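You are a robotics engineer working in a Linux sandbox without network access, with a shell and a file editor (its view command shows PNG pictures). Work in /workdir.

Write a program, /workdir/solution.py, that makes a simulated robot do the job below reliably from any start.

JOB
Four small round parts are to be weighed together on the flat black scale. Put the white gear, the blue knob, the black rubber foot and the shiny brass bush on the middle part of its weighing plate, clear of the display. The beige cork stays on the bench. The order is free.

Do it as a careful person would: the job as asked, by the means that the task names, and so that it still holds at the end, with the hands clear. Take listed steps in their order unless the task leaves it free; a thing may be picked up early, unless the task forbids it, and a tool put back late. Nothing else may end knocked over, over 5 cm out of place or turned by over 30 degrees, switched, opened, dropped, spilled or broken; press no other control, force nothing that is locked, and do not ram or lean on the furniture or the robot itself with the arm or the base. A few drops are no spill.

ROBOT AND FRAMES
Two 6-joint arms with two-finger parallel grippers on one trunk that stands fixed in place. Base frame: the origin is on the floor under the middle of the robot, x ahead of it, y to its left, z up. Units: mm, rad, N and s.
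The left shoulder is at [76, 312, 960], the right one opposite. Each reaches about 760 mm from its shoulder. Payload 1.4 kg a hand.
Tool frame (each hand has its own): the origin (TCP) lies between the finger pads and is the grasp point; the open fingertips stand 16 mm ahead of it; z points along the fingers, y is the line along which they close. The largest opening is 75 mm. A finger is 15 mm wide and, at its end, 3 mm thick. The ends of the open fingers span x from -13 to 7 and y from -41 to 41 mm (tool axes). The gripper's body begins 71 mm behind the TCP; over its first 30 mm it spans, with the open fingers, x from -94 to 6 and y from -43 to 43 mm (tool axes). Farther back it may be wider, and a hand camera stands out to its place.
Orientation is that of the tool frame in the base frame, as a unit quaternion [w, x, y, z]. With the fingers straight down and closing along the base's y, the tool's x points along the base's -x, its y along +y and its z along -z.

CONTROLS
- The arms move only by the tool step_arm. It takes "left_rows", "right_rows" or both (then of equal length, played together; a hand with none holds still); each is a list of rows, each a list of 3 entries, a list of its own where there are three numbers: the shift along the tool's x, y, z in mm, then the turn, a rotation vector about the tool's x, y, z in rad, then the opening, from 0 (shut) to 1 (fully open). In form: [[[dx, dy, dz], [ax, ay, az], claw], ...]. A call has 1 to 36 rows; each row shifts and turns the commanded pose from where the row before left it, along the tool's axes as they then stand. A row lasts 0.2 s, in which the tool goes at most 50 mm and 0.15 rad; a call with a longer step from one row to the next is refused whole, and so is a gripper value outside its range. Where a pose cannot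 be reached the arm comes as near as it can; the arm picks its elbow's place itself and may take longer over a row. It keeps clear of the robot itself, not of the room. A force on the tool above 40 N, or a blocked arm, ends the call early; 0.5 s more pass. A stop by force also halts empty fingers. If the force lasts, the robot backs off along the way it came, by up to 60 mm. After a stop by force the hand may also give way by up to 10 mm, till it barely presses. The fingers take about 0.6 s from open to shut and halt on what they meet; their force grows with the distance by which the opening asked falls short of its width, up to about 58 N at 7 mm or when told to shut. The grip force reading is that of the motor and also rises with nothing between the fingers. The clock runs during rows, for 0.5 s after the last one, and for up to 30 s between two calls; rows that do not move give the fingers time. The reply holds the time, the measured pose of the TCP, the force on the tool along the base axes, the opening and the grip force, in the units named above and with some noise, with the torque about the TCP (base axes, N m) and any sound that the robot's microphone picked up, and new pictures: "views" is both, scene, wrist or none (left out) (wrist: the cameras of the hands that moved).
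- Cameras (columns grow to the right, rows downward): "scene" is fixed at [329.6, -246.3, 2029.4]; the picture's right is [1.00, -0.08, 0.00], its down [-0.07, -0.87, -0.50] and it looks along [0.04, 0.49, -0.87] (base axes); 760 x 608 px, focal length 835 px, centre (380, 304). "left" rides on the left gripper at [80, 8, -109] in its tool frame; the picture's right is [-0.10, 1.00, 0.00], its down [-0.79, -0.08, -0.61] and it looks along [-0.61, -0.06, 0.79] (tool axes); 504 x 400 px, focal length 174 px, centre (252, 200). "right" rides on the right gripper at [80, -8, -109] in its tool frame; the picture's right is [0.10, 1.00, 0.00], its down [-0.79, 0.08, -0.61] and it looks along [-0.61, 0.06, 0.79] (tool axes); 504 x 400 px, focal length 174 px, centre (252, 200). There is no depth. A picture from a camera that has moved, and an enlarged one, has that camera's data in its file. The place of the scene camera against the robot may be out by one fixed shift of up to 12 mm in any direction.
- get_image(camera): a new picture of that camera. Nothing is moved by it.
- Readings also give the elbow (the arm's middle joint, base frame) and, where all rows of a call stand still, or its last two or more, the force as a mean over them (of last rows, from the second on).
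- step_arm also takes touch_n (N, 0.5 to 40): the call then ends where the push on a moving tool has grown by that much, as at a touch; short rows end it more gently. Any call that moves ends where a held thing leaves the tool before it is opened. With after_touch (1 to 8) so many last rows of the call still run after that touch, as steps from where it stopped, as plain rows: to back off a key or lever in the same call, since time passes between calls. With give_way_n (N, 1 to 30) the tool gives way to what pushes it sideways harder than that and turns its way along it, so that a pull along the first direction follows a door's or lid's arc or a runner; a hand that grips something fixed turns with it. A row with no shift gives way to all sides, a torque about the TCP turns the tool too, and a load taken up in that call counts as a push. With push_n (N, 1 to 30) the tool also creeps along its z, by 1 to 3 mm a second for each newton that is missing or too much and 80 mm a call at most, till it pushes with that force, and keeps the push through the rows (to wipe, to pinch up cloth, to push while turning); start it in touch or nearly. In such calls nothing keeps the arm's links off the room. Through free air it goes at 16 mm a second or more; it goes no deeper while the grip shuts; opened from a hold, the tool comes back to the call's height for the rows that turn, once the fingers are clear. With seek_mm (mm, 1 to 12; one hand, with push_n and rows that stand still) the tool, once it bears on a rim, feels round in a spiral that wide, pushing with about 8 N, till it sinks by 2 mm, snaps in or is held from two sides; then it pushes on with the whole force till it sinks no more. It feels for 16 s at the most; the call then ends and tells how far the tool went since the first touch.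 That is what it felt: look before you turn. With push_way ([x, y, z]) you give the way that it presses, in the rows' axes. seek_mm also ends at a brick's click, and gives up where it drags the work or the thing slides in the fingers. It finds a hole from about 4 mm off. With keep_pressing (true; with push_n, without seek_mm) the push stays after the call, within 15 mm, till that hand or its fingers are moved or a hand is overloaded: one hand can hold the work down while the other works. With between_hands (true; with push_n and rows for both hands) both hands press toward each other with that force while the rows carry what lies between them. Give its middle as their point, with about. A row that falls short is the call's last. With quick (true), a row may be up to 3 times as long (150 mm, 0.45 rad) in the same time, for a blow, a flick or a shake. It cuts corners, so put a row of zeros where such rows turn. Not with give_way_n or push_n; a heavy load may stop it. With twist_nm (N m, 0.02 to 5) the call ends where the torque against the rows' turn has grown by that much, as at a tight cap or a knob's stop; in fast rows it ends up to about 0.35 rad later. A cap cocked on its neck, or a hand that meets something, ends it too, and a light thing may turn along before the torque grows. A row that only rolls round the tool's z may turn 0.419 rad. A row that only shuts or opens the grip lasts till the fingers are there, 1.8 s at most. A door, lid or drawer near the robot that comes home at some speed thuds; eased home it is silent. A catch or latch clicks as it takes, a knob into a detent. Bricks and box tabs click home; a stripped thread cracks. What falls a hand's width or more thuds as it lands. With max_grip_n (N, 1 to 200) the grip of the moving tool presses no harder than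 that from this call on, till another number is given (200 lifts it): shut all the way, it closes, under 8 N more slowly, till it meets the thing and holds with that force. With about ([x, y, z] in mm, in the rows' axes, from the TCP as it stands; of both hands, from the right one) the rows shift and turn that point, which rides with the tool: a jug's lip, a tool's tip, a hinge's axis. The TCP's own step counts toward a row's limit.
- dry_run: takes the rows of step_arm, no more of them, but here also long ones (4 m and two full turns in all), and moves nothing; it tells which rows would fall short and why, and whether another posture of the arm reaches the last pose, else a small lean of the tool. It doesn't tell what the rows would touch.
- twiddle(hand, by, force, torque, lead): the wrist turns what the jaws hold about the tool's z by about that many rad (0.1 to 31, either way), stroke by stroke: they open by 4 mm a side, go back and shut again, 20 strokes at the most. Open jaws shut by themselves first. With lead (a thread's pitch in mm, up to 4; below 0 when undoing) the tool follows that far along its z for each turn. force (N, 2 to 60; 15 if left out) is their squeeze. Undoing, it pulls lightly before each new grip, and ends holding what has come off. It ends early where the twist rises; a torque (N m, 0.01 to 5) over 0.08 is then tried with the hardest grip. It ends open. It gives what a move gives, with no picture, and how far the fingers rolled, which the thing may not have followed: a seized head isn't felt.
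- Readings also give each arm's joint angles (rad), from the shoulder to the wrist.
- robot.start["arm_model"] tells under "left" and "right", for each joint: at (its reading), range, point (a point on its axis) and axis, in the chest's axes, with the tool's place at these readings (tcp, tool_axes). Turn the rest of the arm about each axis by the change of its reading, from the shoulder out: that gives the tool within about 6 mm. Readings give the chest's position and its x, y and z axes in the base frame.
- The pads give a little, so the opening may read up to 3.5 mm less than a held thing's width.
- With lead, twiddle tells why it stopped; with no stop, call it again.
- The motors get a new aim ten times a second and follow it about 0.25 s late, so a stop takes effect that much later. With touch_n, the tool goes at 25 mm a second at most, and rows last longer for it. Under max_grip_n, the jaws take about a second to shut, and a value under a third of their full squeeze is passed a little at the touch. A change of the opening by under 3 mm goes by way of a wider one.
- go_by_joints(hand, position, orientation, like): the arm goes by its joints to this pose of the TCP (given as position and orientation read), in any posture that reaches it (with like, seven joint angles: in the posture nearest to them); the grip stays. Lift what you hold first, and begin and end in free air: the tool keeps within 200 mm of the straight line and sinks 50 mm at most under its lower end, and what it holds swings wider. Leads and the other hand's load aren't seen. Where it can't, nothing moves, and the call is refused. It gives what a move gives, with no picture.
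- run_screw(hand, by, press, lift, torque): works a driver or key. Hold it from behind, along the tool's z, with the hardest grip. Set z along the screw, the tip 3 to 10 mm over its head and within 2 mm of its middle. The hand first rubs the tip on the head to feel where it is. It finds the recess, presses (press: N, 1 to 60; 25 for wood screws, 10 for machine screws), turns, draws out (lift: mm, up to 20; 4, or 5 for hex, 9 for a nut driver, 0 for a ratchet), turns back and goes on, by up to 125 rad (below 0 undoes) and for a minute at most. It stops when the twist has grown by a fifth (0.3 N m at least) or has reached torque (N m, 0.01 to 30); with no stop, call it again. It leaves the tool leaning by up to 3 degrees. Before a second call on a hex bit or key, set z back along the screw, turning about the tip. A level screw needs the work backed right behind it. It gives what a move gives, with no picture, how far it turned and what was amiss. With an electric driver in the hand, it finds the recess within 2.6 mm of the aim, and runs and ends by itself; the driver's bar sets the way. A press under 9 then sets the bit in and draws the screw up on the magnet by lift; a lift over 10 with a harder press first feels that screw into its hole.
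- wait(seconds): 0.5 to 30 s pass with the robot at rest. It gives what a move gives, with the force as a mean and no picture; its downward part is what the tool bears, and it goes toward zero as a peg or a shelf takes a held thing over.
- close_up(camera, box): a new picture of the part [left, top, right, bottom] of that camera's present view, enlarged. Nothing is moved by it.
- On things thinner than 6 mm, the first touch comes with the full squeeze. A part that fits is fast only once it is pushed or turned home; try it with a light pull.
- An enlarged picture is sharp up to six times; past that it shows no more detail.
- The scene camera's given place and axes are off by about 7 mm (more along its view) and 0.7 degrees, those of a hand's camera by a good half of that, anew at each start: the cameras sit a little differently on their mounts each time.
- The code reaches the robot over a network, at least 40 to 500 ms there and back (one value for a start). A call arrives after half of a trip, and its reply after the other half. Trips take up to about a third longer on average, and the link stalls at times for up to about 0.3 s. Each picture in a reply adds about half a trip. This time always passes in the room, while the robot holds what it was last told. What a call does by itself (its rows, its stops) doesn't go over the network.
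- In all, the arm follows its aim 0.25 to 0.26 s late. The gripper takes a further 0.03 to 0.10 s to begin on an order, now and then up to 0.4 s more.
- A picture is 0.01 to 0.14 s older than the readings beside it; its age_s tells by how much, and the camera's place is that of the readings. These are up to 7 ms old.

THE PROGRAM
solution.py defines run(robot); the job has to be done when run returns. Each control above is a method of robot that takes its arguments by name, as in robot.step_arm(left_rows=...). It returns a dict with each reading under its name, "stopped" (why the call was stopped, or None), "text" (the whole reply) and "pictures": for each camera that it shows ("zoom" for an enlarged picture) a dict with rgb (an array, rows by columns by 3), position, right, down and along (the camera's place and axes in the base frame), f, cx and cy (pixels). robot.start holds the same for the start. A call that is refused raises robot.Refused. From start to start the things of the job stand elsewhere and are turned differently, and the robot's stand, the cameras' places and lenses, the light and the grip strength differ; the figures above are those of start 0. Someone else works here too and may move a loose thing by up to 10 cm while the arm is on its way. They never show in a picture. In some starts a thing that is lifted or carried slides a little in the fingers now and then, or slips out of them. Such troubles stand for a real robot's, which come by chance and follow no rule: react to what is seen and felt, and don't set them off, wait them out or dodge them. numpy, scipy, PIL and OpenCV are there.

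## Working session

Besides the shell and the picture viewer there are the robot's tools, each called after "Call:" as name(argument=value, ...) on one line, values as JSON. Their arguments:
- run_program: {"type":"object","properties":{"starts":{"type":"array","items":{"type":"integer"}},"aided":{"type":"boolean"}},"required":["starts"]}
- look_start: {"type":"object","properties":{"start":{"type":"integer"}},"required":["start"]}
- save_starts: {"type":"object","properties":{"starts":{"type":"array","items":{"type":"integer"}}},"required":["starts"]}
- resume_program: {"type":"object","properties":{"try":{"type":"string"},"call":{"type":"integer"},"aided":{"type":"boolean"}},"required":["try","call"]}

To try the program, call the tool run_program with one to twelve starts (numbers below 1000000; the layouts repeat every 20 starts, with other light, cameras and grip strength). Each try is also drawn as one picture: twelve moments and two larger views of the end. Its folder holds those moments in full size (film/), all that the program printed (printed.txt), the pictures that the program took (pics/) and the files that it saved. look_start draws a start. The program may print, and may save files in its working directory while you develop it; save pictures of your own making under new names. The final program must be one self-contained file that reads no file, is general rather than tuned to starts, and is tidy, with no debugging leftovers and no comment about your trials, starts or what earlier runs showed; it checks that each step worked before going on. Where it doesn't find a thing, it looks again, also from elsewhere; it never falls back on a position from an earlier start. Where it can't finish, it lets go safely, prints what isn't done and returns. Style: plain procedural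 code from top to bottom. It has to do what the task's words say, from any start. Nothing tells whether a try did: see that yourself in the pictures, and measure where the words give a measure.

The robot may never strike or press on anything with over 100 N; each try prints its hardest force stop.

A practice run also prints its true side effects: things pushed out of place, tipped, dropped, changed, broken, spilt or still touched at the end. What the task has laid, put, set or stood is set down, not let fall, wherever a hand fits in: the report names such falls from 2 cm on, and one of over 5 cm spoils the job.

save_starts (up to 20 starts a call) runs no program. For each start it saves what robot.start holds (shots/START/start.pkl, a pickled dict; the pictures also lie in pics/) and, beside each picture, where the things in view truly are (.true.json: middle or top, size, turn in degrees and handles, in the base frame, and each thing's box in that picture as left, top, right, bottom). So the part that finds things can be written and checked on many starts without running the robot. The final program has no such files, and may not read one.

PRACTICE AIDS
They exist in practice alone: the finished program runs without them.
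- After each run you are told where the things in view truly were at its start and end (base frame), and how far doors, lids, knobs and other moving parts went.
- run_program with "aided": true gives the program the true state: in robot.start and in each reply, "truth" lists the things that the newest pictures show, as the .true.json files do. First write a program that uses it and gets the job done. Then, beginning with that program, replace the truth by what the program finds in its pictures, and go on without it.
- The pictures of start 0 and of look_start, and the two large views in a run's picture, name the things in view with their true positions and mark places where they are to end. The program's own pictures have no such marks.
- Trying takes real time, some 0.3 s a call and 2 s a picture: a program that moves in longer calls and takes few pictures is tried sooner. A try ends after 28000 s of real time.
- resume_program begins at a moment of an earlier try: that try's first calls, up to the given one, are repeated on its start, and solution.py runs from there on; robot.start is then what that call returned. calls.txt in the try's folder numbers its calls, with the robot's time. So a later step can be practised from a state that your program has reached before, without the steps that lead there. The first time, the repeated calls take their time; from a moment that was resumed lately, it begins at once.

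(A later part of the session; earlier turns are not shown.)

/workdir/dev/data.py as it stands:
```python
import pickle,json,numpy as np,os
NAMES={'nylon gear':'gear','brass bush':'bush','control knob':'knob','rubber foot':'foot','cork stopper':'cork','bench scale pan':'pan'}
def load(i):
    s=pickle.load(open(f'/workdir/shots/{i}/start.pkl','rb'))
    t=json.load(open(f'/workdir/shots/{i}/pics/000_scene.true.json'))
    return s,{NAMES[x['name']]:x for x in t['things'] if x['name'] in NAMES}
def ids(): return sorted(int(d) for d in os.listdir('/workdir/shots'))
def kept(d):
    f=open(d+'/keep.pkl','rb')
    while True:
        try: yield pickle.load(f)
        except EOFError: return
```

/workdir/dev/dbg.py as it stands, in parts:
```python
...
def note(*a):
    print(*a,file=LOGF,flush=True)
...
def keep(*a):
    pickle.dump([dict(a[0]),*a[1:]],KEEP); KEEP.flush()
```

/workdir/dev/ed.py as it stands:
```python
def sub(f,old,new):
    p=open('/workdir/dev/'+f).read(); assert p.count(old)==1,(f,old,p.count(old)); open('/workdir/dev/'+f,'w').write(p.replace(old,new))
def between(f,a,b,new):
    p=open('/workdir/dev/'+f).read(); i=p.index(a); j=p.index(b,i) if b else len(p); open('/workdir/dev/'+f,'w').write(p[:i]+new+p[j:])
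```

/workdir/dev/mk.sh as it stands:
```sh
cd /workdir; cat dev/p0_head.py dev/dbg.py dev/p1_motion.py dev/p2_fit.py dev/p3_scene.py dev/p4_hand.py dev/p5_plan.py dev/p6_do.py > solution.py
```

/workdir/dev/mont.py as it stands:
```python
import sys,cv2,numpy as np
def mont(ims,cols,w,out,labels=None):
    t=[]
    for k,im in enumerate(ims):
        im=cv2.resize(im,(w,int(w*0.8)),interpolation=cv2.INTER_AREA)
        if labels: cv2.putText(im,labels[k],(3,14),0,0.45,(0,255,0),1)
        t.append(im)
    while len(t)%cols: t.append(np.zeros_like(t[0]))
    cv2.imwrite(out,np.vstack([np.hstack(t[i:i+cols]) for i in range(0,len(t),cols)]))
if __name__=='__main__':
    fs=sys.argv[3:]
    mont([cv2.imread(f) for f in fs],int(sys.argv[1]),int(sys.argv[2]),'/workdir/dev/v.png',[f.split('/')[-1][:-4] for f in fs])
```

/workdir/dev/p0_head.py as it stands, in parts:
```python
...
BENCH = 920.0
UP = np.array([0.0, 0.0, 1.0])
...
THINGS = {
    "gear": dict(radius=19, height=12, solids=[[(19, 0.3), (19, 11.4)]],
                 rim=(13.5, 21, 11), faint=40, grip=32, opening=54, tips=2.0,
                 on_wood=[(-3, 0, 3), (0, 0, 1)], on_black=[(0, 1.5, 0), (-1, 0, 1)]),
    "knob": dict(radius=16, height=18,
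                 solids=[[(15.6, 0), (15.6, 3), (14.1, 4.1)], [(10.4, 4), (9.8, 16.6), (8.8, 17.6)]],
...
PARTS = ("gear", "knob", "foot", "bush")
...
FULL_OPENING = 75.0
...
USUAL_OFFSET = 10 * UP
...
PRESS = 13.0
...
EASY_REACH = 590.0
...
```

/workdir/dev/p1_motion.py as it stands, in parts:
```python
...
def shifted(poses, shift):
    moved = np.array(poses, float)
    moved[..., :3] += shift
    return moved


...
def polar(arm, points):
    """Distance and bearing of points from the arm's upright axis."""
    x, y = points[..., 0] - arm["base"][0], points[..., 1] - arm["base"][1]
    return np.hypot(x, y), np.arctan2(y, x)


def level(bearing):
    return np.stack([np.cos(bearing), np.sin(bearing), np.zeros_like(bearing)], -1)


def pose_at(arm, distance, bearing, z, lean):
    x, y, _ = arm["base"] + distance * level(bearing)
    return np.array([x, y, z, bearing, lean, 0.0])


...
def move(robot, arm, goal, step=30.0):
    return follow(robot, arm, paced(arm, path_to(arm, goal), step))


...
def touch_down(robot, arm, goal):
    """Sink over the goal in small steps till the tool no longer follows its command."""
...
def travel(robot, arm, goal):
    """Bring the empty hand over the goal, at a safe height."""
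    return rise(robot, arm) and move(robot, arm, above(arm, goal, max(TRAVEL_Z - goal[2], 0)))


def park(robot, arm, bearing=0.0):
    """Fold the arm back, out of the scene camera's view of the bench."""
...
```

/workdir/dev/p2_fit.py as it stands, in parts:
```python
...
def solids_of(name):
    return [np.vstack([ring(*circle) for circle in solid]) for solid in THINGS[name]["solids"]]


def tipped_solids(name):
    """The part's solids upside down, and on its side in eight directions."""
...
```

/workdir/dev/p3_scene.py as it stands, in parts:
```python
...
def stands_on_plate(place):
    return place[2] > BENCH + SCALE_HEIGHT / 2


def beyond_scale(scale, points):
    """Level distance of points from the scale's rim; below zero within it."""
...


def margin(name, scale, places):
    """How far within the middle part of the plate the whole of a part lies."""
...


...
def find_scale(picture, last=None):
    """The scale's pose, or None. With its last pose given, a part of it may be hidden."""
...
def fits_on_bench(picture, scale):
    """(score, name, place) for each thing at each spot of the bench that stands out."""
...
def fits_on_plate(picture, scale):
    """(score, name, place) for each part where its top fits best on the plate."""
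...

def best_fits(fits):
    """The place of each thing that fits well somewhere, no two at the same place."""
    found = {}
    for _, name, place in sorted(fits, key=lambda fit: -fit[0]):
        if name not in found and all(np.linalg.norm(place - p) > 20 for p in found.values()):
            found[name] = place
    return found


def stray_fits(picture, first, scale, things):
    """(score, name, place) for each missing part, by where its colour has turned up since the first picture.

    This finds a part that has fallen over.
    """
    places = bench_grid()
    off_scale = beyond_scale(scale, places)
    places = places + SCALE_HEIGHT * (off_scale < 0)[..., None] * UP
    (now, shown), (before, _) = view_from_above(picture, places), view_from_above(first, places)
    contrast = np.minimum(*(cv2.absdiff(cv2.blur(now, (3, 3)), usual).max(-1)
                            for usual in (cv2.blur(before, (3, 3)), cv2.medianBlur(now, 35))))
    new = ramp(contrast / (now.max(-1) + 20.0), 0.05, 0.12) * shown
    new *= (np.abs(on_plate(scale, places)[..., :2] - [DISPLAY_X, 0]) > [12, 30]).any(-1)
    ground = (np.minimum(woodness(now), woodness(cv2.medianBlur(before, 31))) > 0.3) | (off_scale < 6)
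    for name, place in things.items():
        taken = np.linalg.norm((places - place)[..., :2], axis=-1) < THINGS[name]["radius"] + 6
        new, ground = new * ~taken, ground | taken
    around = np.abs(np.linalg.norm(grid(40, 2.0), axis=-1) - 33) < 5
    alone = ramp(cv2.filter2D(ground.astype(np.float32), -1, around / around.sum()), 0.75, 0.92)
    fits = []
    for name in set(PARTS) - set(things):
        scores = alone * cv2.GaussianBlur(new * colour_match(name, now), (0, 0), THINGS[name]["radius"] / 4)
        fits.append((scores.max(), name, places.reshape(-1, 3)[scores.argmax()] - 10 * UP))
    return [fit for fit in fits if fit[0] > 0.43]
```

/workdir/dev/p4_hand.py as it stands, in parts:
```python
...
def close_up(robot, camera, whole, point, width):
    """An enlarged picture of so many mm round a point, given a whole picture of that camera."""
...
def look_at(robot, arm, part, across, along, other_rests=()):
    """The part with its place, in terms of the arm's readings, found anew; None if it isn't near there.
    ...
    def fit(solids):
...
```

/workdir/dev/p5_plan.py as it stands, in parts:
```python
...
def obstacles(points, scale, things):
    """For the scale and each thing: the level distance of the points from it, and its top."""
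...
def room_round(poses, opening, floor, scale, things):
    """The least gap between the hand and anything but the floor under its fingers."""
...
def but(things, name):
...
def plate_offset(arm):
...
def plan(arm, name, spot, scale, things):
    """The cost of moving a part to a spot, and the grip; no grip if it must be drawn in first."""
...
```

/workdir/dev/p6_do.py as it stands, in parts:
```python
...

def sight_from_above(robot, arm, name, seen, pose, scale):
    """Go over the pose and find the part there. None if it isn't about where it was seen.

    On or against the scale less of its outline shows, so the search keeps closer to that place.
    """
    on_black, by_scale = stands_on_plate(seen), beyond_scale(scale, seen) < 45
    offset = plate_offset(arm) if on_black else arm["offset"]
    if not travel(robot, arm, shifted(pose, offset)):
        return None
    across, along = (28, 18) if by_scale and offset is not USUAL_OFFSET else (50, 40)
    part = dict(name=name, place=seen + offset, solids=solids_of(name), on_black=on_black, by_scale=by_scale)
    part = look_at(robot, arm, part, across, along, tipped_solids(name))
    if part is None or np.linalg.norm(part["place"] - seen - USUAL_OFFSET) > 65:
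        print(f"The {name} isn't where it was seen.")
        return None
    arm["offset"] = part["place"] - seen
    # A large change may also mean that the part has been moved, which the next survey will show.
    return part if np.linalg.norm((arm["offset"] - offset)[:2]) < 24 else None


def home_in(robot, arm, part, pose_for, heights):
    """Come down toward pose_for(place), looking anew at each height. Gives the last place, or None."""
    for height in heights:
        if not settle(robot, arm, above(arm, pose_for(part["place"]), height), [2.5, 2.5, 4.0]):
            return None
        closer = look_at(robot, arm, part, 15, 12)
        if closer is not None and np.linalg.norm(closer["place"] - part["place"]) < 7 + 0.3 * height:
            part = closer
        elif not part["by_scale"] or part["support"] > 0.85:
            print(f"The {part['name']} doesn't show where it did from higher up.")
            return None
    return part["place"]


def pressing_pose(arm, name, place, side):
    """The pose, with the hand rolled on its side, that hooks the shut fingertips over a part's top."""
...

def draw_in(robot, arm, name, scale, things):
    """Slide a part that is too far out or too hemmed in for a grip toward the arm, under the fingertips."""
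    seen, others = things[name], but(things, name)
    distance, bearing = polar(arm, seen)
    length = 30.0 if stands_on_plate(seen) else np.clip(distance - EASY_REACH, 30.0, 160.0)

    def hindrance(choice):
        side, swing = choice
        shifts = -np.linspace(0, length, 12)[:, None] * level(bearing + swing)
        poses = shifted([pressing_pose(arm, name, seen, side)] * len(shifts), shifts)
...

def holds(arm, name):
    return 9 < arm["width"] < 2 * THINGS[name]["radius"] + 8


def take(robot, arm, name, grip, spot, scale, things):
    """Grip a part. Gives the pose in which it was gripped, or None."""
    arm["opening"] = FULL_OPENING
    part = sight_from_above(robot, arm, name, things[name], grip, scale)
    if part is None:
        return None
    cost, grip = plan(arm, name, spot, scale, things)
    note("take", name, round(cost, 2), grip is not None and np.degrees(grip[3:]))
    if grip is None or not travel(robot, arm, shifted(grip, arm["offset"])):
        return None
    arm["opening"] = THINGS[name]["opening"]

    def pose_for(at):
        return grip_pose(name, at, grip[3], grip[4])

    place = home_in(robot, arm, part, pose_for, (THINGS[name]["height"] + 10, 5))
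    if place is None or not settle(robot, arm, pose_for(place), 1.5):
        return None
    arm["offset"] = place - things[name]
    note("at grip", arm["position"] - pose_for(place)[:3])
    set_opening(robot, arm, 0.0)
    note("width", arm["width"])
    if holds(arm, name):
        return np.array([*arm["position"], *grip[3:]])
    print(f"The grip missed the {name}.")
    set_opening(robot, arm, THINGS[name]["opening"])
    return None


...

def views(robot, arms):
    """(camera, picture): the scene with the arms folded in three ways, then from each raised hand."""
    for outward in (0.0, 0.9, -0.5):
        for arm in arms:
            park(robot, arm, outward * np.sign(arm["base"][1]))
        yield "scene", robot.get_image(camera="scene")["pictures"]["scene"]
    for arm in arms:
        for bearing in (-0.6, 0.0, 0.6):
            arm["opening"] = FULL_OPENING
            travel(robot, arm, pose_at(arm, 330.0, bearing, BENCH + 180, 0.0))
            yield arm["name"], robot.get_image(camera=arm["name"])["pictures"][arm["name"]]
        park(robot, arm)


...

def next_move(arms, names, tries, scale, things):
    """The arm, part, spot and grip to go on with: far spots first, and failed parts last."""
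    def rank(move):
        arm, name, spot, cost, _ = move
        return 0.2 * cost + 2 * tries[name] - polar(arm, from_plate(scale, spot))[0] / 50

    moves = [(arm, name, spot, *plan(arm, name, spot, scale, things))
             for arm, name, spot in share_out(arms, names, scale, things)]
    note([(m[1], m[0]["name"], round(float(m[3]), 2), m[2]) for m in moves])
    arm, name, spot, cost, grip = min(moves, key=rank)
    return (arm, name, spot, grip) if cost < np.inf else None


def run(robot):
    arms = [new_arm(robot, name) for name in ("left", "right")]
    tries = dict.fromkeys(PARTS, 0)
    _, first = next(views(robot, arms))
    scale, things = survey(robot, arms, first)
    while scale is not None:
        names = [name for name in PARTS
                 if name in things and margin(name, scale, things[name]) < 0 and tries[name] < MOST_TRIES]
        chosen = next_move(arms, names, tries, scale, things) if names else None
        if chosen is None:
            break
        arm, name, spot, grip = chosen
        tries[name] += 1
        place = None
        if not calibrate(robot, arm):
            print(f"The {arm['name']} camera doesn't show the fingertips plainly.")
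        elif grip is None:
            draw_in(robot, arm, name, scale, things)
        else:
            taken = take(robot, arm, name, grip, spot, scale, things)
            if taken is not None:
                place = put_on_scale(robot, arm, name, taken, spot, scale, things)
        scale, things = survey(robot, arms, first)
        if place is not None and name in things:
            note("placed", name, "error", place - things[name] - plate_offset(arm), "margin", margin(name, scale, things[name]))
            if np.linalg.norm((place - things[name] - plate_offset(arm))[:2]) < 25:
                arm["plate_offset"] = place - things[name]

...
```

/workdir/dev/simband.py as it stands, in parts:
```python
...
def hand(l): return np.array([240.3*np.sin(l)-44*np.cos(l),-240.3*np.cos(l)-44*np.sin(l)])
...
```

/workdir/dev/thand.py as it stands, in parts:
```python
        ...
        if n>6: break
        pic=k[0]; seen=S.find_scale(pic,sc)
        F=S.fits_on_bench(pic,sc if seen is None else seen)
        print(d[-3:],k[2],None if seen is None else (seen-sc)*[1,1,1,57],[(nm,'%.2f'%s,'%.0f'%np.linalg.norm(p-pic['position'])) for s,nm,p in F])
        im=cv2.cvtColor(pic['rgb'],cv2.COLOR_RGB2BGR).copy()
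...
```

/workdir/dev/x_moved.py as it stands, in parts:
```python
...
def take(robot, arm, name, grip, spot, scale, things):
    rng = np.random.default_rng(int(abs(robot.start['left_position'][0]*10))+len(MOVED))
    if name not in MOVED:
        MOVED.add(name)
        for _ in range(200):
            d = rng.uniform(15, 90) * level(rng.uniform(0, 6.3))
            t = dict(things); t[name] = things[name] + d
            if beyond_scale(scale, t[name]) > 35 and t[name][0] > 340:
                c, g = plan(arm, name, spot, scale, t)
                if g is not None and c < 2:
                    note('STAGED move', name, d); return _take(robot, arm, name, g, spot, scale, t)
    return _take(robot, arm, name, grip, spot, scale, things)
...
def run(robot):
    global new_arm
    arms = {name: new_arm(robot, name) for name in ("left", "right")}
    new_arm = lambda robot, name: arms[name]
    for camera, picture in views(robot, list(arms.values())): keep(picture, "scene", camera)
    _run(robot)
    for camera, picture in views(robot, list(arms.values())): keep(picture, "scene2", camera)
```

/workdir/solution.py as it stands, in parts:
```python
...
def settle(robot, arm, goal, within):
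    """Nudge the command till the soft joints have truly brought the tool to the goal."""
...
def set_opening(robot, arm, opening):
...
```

```bash
cd /workdir && python3 - <<'E'
import sys; sys.path.insert(0,'dev')
from ed import *
between('p6_do.py','def sight_from_above(','def home_in','''def expected_offset(arm, seen):
    """The arm's reading of a place less the scene camera's, as far as it is known."""
    return plate_offset(arm) if stands_on_plate(seen) else arm["offset"]


def sight_from_above(robot, arm, name, seen, offset, pose, scale):
    """Go over the pose and find the part with the hand's camera. None if it isn't about where it was seen.

    On or against the scale less of its outline shows, so the search keeps closer to that place.
    """
    if not travel(robot, arm, shifted(pose, offset)):
        return None
    part = dict(name=name, place=seen + offset, solids=solids_of(name),
                on_black=stands_on_plate(seen), by_scale=beyond_scale(scale, seen) < 45)
    across, along = (32, 20) if part["by_scale"] and offset is not USUAL_OFFSET else (50, 40)
    return look_at(robot, arm, part, across, along, tipped_solids(name))


def locate(robot, arm, name, pose, opening, first, scale, things):
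    """Hover over a part with this opening. Gives it as the hand's camera finds it, or None.

    Where the two cameras differ in a new way, the scene is surveyed again to see that the part is still there.
    """
    seen = things[name]
    offset = expected_offset(arm, seen)
    for _ in range(3):
        arm["opening"] = opening
        part = sight_from_above(robot, arm, name, seen, offset, pose, scale)
        if part is None:
            break
        if offset is not USUAL_OFFSET and np.linalg.norm(part["place"] - seen - offset) < 22:
            arm["offset"] = part["place"] - seen
            return part
        offset = part["place"] - seen
        _, now = survey(robot, [arm], first)
        if name not in now or np.linalg.norm(now[name] - seen) > 7:
            break
    print(f"The {name} isn't where it was seen.")
    return None


''')
between('p6_do.py','def draw_in(','def holds(','''def plan_slide(arm, name, scale, things):
    """The side to roll the hand to, and the shift that draws a part in where there is most room."""
    seen, others = things[name], but(things, name)
    distance, bearing = polar(arm, seen)
    length = 30.0 if stands_on_plate(seen) else np.clip(distance - EASY_REACH, 30.0, 160.0)

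    def hindrance(choice):
        side, swing = choice
        shifts = -np.linspace(0, length, 12)[:, None] * level(bearing + swing)
        poses = shifted([pressing_pose(arm, name, seen, side)] * len(shifts), shifts)
        gaps = [away - THINGS[name]["radius"] for away, _ in obstacles(seen + shifts, scale, others)]
        if stands_on_plate(seen):
            gaps[0] = margin(name, scale, seen + shifts)
        gaps.append(room_round(poses, 0.0, seen[2], scale, others))
        return (np.maximum(15 - np.array(gaps), 0) ** 2).sum(0).mean() + abs(swing)

    side, swing = min(itertools.product((-1, 1), np.linspace(-1, 1, 9)), key=hindrance)
    note("draw", name, side, swing, hindrance((side, swing)), length)
    return side, -length * level(bearing + swing)


def draw_in(robot, arm, name, first, scale, things):
    """Slide a part that is too far out or too hemmed in for a grip toward the arm, under the fingertips."""
    side, shift = plan_slide(arm, name, scale, things)
    part = locate(robot, arm, name, pressing_pose(arm, name, things[name], side), 0.0, first, scale, things)
    if part is None:
        return
    taller = max(np.vstack(part["solids"])[:, 2].max() - THINGS[name]["height"], 0)

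    def pose_for(at):
        return pressing_pose(arm, name, at + taller * UP, side)

    place = home_in(robot, arm, part, pose_for, (30, 12))
    if place is None or not touch_down(robot, arm, pose_for(place)):
        return
    count = int(np.linalg.norm(shift) / 20) + 1
    for _ in range(count):
        pose = shifted(arm["pose"], shift / count)
        pose[2] = arm["position"][2] - PRESS
        if not move(robot, arm, pose, 6.0):
            return


''')
between('p6_do.py','def take(','    cost, grip = plan(','''def take(robot, arm, name, grip, spot, first, scale, things):
    """Grip a part. Gives the pose in which it was gripped, or None."""
    part = locate(robot, arm, name, grip, FULL_OPENING, first, scale, things)
    if part is None:
        return None
''')
sub('p6_do.py','draw_in(robot, arm, name, scale, things)\n','draw_in(robot, arm, name, first, scale, things)\n')
sub('p6_do.py','taken = take(robot, arm, name, grip, spot, scale, things)','taken = take(robot, arm, name, grip, spot, first, scale, things)')
# surveying moves in front of the handling code
p=open('dev/p6_do.py').read(); i=p.index('def views('); j=p.index('def next_move(')
open('dev/p6_do.py','w').write(p[:i]+p[j:])
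open('dev/p4b_survey.py','w').write('''
# ---------------------------------------------------------------- surveying the bench

def views(robot, arms):
    """(camera, picture): the scene with the arms folded in three ways, then from each raised hand."""
    for outward in (0.0, 0.9, -0.5):
        for arm in arms:
            park(robot, arm, outward * np.sign(arm["base"][1]))
        yield "scene", robot.get_image(camera="scene")["pictures"]["scene"]
    for arm in arms:
        for bearing in (-0.6, -0.1, 0.4):
            arm["opening"] = FULL_OPENING
            travel(robot, arm, pose_at(arm, 400.0, bearing * np.sign(arm["base"][1]), BENCH + 145, 0.4))
            yield arm["name"], robot.get_image(camera=arm["name"])["pictures"][arm["name"]]
        park(robot, arm)


def survey(robot, arms, first):
    """Find the scale and the things, taking further views for as long as something is missing."""
    scale, things = None, {}
    for camera, picture in views(robot, arms):
        keep(picture, "scene", camera)
        if scale is None:
            scale = find_scale(picture)
        fits = fits_on_bench(picture, scale)
        if scale is not None and camera == "scene":
            plate = close_up(robot, camera, picture, scale[:3], 260)
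            keep(plate, "plate", scale, {}, {})
            things = with_best(things, fits + fits_on_plate(plate, scale))
            fits = [] if set(PARTS) <= set(things) else stray_fits(picture, first, scale, things)
        things = with_best(things, fits)
        note("\\nsurvey", camera, scale, things, fits)
        if scale is not None and set(PARTS) <= set(things):
            break
    for arm in arms:
        park(robot, arm)
    return scale, things

''')
between('p3_scene.py','def best_fits(','def stray_fits','''def with_best(things, fits):
    """The things found so far and the best fits of others, no two at the same place."""
    found = dict(things)
    for _, name, place in sorted(fits, key=lambda fit: -fit[0]):
        if name not in found and all(np.linalg.norm(place - other) > 20 for other in found.values()):
            found[name] = place
    return found


''')
E
sed -i 's#dev/p4_hand.py#dev/p4_hand.py dev/p4b_survey.py#' dev/mk.sh
for d in runs/0{18,23,24,25,26}_*; do grep -m1 placed $d/log.txt; done | grep -o "\[.*\]" | tr -d '[]' | awk '{h=sqrt($1*$1+$2*$2); printf "%.0f/%.0f ", h,$3}'; echo; sed -n '/^def next_move/,$p' dev/p6_do.py | head -5
```

```text
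16/3 4/4 5/1 9/0 4/0 2/1 7/2 11/-3 5/4 7/0 3/0 5/4 8/-0 3/2 6/-0 6/-0 5/-1 5/6 11/5 10/3 7/2 4/-0 4/3 8/3 5/0 6/5 5/2 2/2 2/0 5/-19 3/-0 3/-1 3/2 5/0 4/-0 3/-0 5/-0 
def next_move(arms, names, tries, scale, things):
    """The arm, part, spot and grip to go on with: far spots first, and failed parts last."""
    def rank(move):
        arm, name, spot, cost, _ = move
        return 0.2 * cost + 2 * tries[name] - polar(arm, from_plate(scale, spot))[0] / 50
```

```bash
cd /workdir && python3 - <<'E'
import sys; sys.path.insert(0,'dev')
from ed import *
between('p6_do.py','def expected_offset(','def sight_from_above','''def learn_offset(arm, part, seen):
    """Keep how far the arm's place of a part is off the scene camera's, unless its outline was faint."""
    if part["support"] > 0.8 or arm["offset"] is USUAL_OFFSET:
        arm["offset"] = part["place"] - seen


''')
sub('p6_do.py','offset = expected_offset(arm, seen)','offset = plate_offset(arm) if stands_on_plate(seen) else arm["offset"]')
sub('p6_do.py','''            arm["offset"] = part["place"] - seen
            return part''','''            learn_offset(arm, part, seen)
            return part''')
sub('p6_do.py','_, now = survey(robot, [arm], first)','_, now = look_around()')
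p=open('dev/p6_do.py').read().replace('first, scale, things)','look_around, scale, things)').replace('scale, things = survey(robot, arms, first)','scale, things = look_around()')
open('dev/p6_do.py','w').write(p)
sub('p6_do.py','''    _, first = next(views(robot, arms))
''','''    _, first_picture = next(views(robot, arms))

    def look_around():
        return survey(robot, arms, first_picture)

''')
sub('p6_do.py','Gives the last place, or None."""','Gives the part as last seen, or None."""')
sub('p6_do.py','''            return None
    return part["place"]
''','''            return None
    return part
''')
sub('p6_do.py','''    place = home_in(robot, arm, part, pose_for, (30, 12))
    if place is None or not touch_down(robot, arm, pose_for(place)):''','''    part = home_in(robot, arm, part, pose_for, (30, 12))
    if part is None or not touch_down(robot, arm, pose_for(part["place"])):''')
between('p6_do.py','    place = home_in(robot, arm, part, pose_for, (THINGS','    set_opening(robot, arm, 0.0)','''    part = home_in(robot, arm, part, pose_for, (THINGS[name]["height"] + 10, 5))
    if part is None or not settle(robot, arm, pose_for(part["place"]), 1.5):
        return None
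    learn_offset(arm, part, things[name])
    note("at grip", arm["position"] - pose_for(part["place"])[:3])
''')
sub('p6_do.py','''    cost, grip = plan(arm, name, spot, scale, things)
    note("take", name, round(cost, 2), grip''','''    _, grip = plan(arm, name, spot, scale, things)
    note("take", name, grip''')
p=open('dev/x_moved.py').read().replace('grip, spot, scale, things)','grip, spot, la, scale, things)').replace('g, spot, scale, t)','g, spot, la, scale, t)')
p=p.replace('''    for camera, picture in views(robot, list(arms.values())): keep(picture, "scene2", camera)\n''','')
open('dev/x_moved.py','w').write(p)
E
sh dev/mk.sh; cat dev/x_moved.py >> solution.py; python3 -m pyflakes solution.py 2>&1 | head -5
```

```text
python3.13: No module named pyflakes
```

Call:
run_program(starts=[40,41,47], aided=true)

```text
start 40: the program ran to its end; ended at 527 s after 263 calls; force stops 0; side effects: none; picture: runs/028_start40/film.png
truly, at the start (base frame, mm): nylon gear middle [510.0, 442.0, 926.0], turned 119.0 degrees; bench scale pan top [578.0, 277.0, 938.0], turned -90.0 degrees; brass bush middle [343.0, 137.0, 929.0], turned 43.0 degrees; control knob middle [667.0, 499.0, 929.0], turned -158.0 degrees; rubber foot middle [372.0, 228.0, 927.0], turned 135.0 degrees; bench scale tare button middle [474.0, 222.0, 939.0], slid to -0.0 (shut 0.0, open 2.0); bench scale middle [560.0, 277.0, 929.0], turned -90.0 degrees; cork stopper middle [600.0, 97.0, 931.0], turned -90.0 degrees
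truly, at the end (base frame, mm): nylon gear middle [552.0, 251.0, 944.0], turned 94.0 degrees; bench scale pan top [578.0, 277.0, 938.0], turned -90.0 degrees; brass bush middle [621.0, 249.0, 947.0], turned 83.0 degrees; control knob middle [545.0, 307.0, 947.0], turned 132.0 degrees; rubber foot middle [606.0, 302.0, 945.0], turned 154.0 degrees; bench scale tare button middle [474.0, 222.0, 939.0], slid to -0.0 (shut 0.0, open 2.0); bench scale middle [560.0, 277.0, 929.0], turned -90.0 degrees; cork stopper middle [600.0, 97.0, 931.0], turned -90.0 degrees
truly, parts that move: bench scale tare button slides from 0 (shut) to 2 (open) mm: -0 at the start, -0 to -0 on the way, -0 at the end; printer start button slides from 0 (shut) to 3 (open) mm: -0 at the start, -0 to -0 on the way, -0 at the end; printer heater dial turns from 0 (shut) to 90 (open) degrees: 0 at the start, 0 to 0 on the way, 0 at the end; printer door turns from 0 (shut) to 115 (open) degrees: 0 at the start, 0 to 0 on the way, 0 at the end; front case latch turns from 0 (shut) to 80 (open) degrees: 0 at the start, 0 to 0 on the way, 0 at the end
The foot isn't where it was seen.
The bush isn't where it was seen.
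The gear isn't where it was seen.
The scale has been moved.
The knob isn't where it was seen.
The scale has been moved.
The grip missed the knob.
The gear is 23 mm within the middle of the plate.
The knob is 21 mm within the middle of the plate.
The foot is 28 mm within the middle of the plate.
The bush is 20 mm within the middle of the plate.

start 41: the program ran to its end; ended at 412 s after 205 calls; force stops 0; side effects: none; picture: runs/028_start41/film.png
truly, at the start (base frame, mm): nylon gear middle [395.0, 205.0, 926.0], turned -90.0 degrees; bench scale pan top [578.0, -18.0, 938.0], turned -90.0 degrees; brass bush middle [429.0, -183.0, 929.0], turned 174.0 degrees; control knob middle [613.0, 119.0, 929.0], turned -153.0 degrees; rubber foot middle [492.0, 149.0, 927.0], turned 23.0 degrees; printer door middle [186.0, 643.0, 1170.0], turned to 0.0 degrees (shut 0.0, open 115.0); bench scale middle [560.0, -18.0, 929.0], turned -90.0 degrees; bench scale tare button middle [474.0, -73.0, 939.0], slid to -0.0 (shut 0.0, open 2.0)
truly, at the end (base frame, mm): nylon gear middle [613.0, 10.0, 944.0], turned -105.0 degrees; bench scale pan top [578.0, -18.0, 938.0], turned -90.0 degrees; brass bush middle [608.0, -45.0, 947.0], turned -180.0 degrees; control knob middle [552.0, -50.0, 947.0], turned -141.0 degrees; rubber foot middle [549.0, 13.0, 945.0], turned 11.0 degrees; bench scale tare button middle [474.0, -73.0, 939.0], slid to -0.0 (shut 0.0, open 2.0); printer door middle [186.0, 643.0, 1170.0], turned to 0.0 degrees (shut 0.0, open 115.0); cork stopper middle [600.0, -198.0, 931.0], turned -90.0 degrees; bench scale middle [560.0, -18.0, 929.0], turned -90.0 degrees
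truly, parts that move: printer door turns from 0 (shut) to 115 (open) degrees: 0 at the start, 0 to 0 on the way, 0 at the end; bench scale tare button slides from 0 (shut) to 2 (open) mm: -0 at the start, -0 to -0 on the way, -0 at the end; build plate slides from 0 (shut) to 200 (open) mm: -0 at the start, -0 to -0 on the way, -0 at the end; printer start button slides from 0 (shut) to 3 (open) mm: -0 at the start, -0 to -0 on the way, -0 at the end; front case latch turns from 0 (shut) to 80 (open) degrees: 0 at the start, 0 to 0 on the way, 0 at the end
The gear isn't where it was seen.
The bush isn't where it was seen.
The knob isn't where it was seen.
The foot isn't where it was seen.
The scale has been moved.
The scale has been moved.
The gear is 18 mm within the middle of the plate.
The knob is 22 mm within the middle of the plate.
The foot is 23 mm within the middle of the plate.
The bush is 31 mm within the middle of the plate.

start 47: the program ran to its end; ended at 437 s after 218 calls; force stops 0; side effects: none; picture: runs/028_start47/film.png
truly, at the start (base frame, mm): nylon gear middle [410.0, 244.0, 926.0], turned -121.0 degrees; bench scale pan top [578.0, 8.0, 938.0], turned -90.0 degrees; brass bush middle [376.0, 110.0, 929.0], turned -72.0 degrees; control knob middle [650.0, 272.0, 929.0], turned -59.0 degrees; rubber foot middle [452.0, 139.0, 927.0], turned -1.0 degrees; bench scale tare button middle [474.0, -47.0, 939.0], slid to -0.0 (shut 0.0, open 2.0); bench scale middle [560.0, 8.0, 929.0], turned -90.0 degrees
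truly, at the end (base frame, mm): nylon gear middle [553.0, 36.0, 944.0], turned -140.0 degrees; bench scale pan top [578.0, 8.0, 938.0], turned -90.0 degrees; brass bush middle [603.0, -13.0, 947.0], turned -84.0 degrees; control knob middle [613.0, 39.0, 947.0], turned -82.0 degrees; rubber foot middle [552.0, -24.0, 945.0], turned -12.0 degrees; bench scale tare button middle [474.0, -47.0, 939.0], slid to -0.0 (shut 0.0, open 2.0); printer start button middle [310.0, 646.0, 967.0], slid to -0.0 (shut 0.0, open 3.0); printer door middle [186.0, 643.0, 1170.0], turned to 0.0 degrees (shut 0.0, open 115.0); cork stopper middle [600.0, -172.0, 931.0], turned -90.0 degrees; bench scale middle [560.0, 8.0, 929.0], turned -90.0 degrees
truly, parts that move: bench scale tare button slides from 0 (shut) to 2 (open) mm: -0 at the start, -0 to -0 on the way, -0 at the end; printer start button slides from 0 (shut) to 3 (open) mm: -0 at the start, -0 to -0 on the way, -0 at the end; printer door turns from 0 (shut) to 115 (open) degrees: 0 at the start, 0 to 0 on the way, 0 at the end; front case latch turns from 0 (shut) to 80 (open) degrees: 0 at the start, 0 to 0 on the way, 0 at the end
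The bush isn't where it was seen.
The gear isn't where it was seen.
The knob isn't where it was seen.
The foot isn't where it was seen.
The scale has been moved.
The scale has been moved.
The gear is 23 mm within the middle of the plate.
The knob is 21 mm within the middle of the plate.
The foot is 23 mm within the middle of the plate.
The bush is 38 mm within the middle of the plate.
```

```bash
cd /workdir && sed -i 's/seen=S.find_scale(pic,sc)/seen=None/' dev/thand.py; sed -i "s/,'%.0f'%np.linalg.norm(p-pic\['position'\]))/,*map(int,p[:2]))/; s/for s,nm,p in F\])/for s,nm,p in {f[1]:f for f in sorted(F,key=lambda f:f[0])}.values()])/" dev/thand.py; python3 dev/thand.py '028_*' | tr -d "'," | sed 's/None//'; grep -h placed runs/028_*/log.txt | cut -c8-40 | paste - - - -
```

```text
t40 left  [(bush 0.91 363 121)]
t40 left  [(cork 0.62 629 76) (gear 0.75 560 459) (foot 0.76 387 237)]
t40 left  [(gear 0.78 533 463) (knob 0.74 735 521)]
t40 right  [(foot 0.71 389 304) (bush 0.72 351 184)]
t40 right  [(knob 0.62 829 806)]
t40 right  []
t41 left  [(knob 0.91 629 117) (bush 0.92 449 -203) (foot 0.96 499 143)]
t41 left  [(cork 0.62 630 -195) (foot 0.97 506 149) (gear 0.85 405 202)]
t41 left  [(knob 0.90 626 141)]
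t41 right  [(gear 0.77 390 175) (bush 0.93 437 -190)]
t41 right  [(foot 0.67 478 117) (bush 0.91 429 -193)]
t41 right  []
t47 left  [(bush 0.84 378 108) (knob 0.90 658 257) (foot 0.96 457 133)]
t47 left  [(knob 0.77 649 264) (gear 0.85 411 245) (bush 0.93 371 114) (foot 0.97 448 138)]
t47 left  [(knob 0.85 635 267)]
t47 right  [(knob 0.65 751 423) (bush 0.91 387 163) (foot 0.94 477 206)]
t47 right  []
t47 right  []
foot error [7.9 8.9 2.8] margin 2	bush error [-6.  -5.6  0.6] margi	gear error [ 1.2 -0.5 -4.5] margi	knob error [4.9 4.1 4.6] margin 2
gear error [-3.3 -2.   2.6] margi	bush error [ 0.3 -2.   0.3] margi	knob error [0.5 0.2 0.7] margin 2	foot error [ 1.7 -1.9 -1.3] margi
bush error [ 9.2 -9.6 -1.9] margi	knob error [ 1.6 -3.  -0.3] margi	foot error [-2.   0.3  1.6] margi	gear error [2.2 0.1 0.4] margin 2
```

```bash
cd /workdir && python3 - <<'E'
import sys; sys.path.insert(0,'dev')
from ed import *
sub('p4b_survey.py','''        if scale is not None and camera == "scene":
''','''        if camera != "scene":
            fits = [fit for fit in fits if np.linalg.norm(fit[2] - picture["position"]) < 380]
        elif scale is not None:
''')
E
grep -v "^survey\|^$" runs/028_start40/log.txt | tail -22 | sed 's/array//g' | cut -c1-110; n=$(grep -c "^look" runs/028_start40/log.txt); python3 dev/vkeep.py 028_start40 $((n-6)) $n 6
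```

```text
draw knob -1 0.0 0.0 58.528033318529765
look knob 0.98 False [665.5 516.8 946.6] [-8.4 -0.8 -2.4]
look knob 0.95 False [664.4 510.9 946.5] [-1.1 -5.9 -0.1]
look knob 0.95 False [663.1 509.7 944.2] [-1.3 -1.2 -2.3]
[('knob', 'left', 0.71, ([-15.,  33.,   0.]))]
look knob 0.93 False [612.  493.6 943.7] [ 4.5 -0.2 -2.9]
take knob [14.8 45.   0. ]
look knob 0.9 False [613.4 489.5 940.3] [ 1.3 -4.1 -3.3]
look knob 0.88 False [611.9 487.7 939.7] [-1.5 -1.8 -0.6]
at grip [ 0.4  0.5 -0.3]
width 0.2
[('knob', 'left', 0.67, ([-15.,  33.,   0.]))]
look knob 0.93 False [594.9 493.3 942.4] [1.  5.7 2.7]
take knob [15.3 42.5  0. ]
look knob 0.88 False [595.5 490.5 938.8] [ 0.7 -2.9 -3.6]
look knob 0.87 False [593.6 486.8 939. ] [-1.9 -3.6  0.3]
at grip [-0.3 -0.8 -1.2]
width 19.3
put knob 0.6 [-21.9  33.2  21.8] [-1.4 42.5  0. ]
scale now [ 0.   0.8  0.  -0. ]
touch [ 4.9 -0.2  4.6]
placed knob error [4.9 4.1 4.6] margin 20.999999999999993
```

View /workdir/dev/v.png

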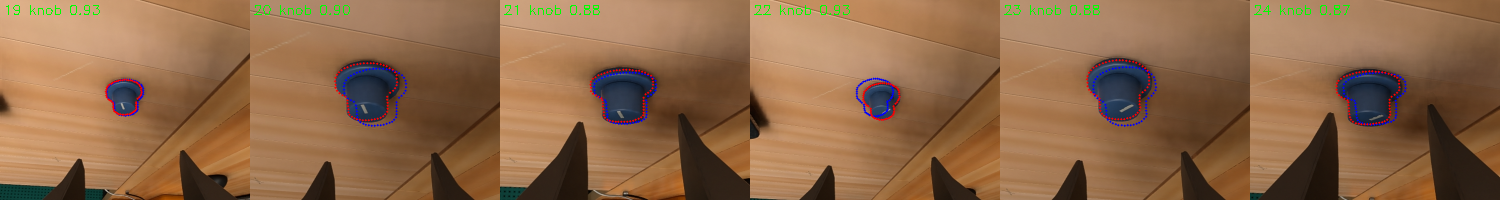

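```bash
cd /workdir && python3 - <<'E'
import sys; sys.path.insert(0,'dev')
from ed import *
between('p6_do.py','        if place is not None and name in things:','    if scale is None:\n        print("Not done','''        note("placed", name, "error", place - things[name] - plate_offset(arm), "margin %.0f" % margin(name, scale, things[name])) if place is not None and name in things else 0
        if place is not None and name in things and np.linalg.norm(place - things[name] - plate_offset(arm)) < 30:
            arm["plate_offset"] = place - things[name]

''')
E
cat > dev/final.sh <<'E'
cd /workdir; cat dev/p0_head.py dev/p1_motion.py dev/p2_fit.py dev/p3_scene.py dev/p4_hand.py dev/p4b_survey.py dev/p5_plan.py dev/p6_do.py | grep -v -E '^\s*(note|trace|keep)\(' > solution.py
E
sh dev/final.sh; awk 'length>119{print FILENAME": "FNR": "length}' solution.py; python3 - <<'E'
import ast,builtins,re
src=open('/workdir/solution.py').read(); t=ast.parse(src)
names=[n for n in ast.walk(t) if isinstance(n,ast.Name)]
loads={n.id for n in names if isinstance(n.ctx,ast.Load)}
defs={n.name for n in ast.walk(t) if isinstance(n,ast.FunctionDef)}|{n.id for n in names if isinstance(n.ctx,ast.Store)}|{a.arg for a in ast.walk(t) if isinstance(a,ast.arg)}
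print('unused',defs-loads); print('undefined',loads-defs-set(dir(builtins)))
for f in ast.walk(t):
    if isinstance(f,ast.FunctionDef):
        l={n.id for n in ast.walk(f) if isinstance(n,ast.Name) and isinstance(n.ctx,ast.Load)}
        s={n.id for n in ast.walk(f) if isinstance(n,ast.Name) and isinstance(n.ctx,ast.Store)}|{a.arg for a in f.args.args}
        if s-l-{'_'}: print(f.name,s-l)
E
sh dev/mk.sh
```

```text
solution.py: 754: 122
unused {'run', '_'}
undefined {'itertools', 'ndimage', 'cv2', 'optimize', 'Rotation', 'refusal', 'np'}
```

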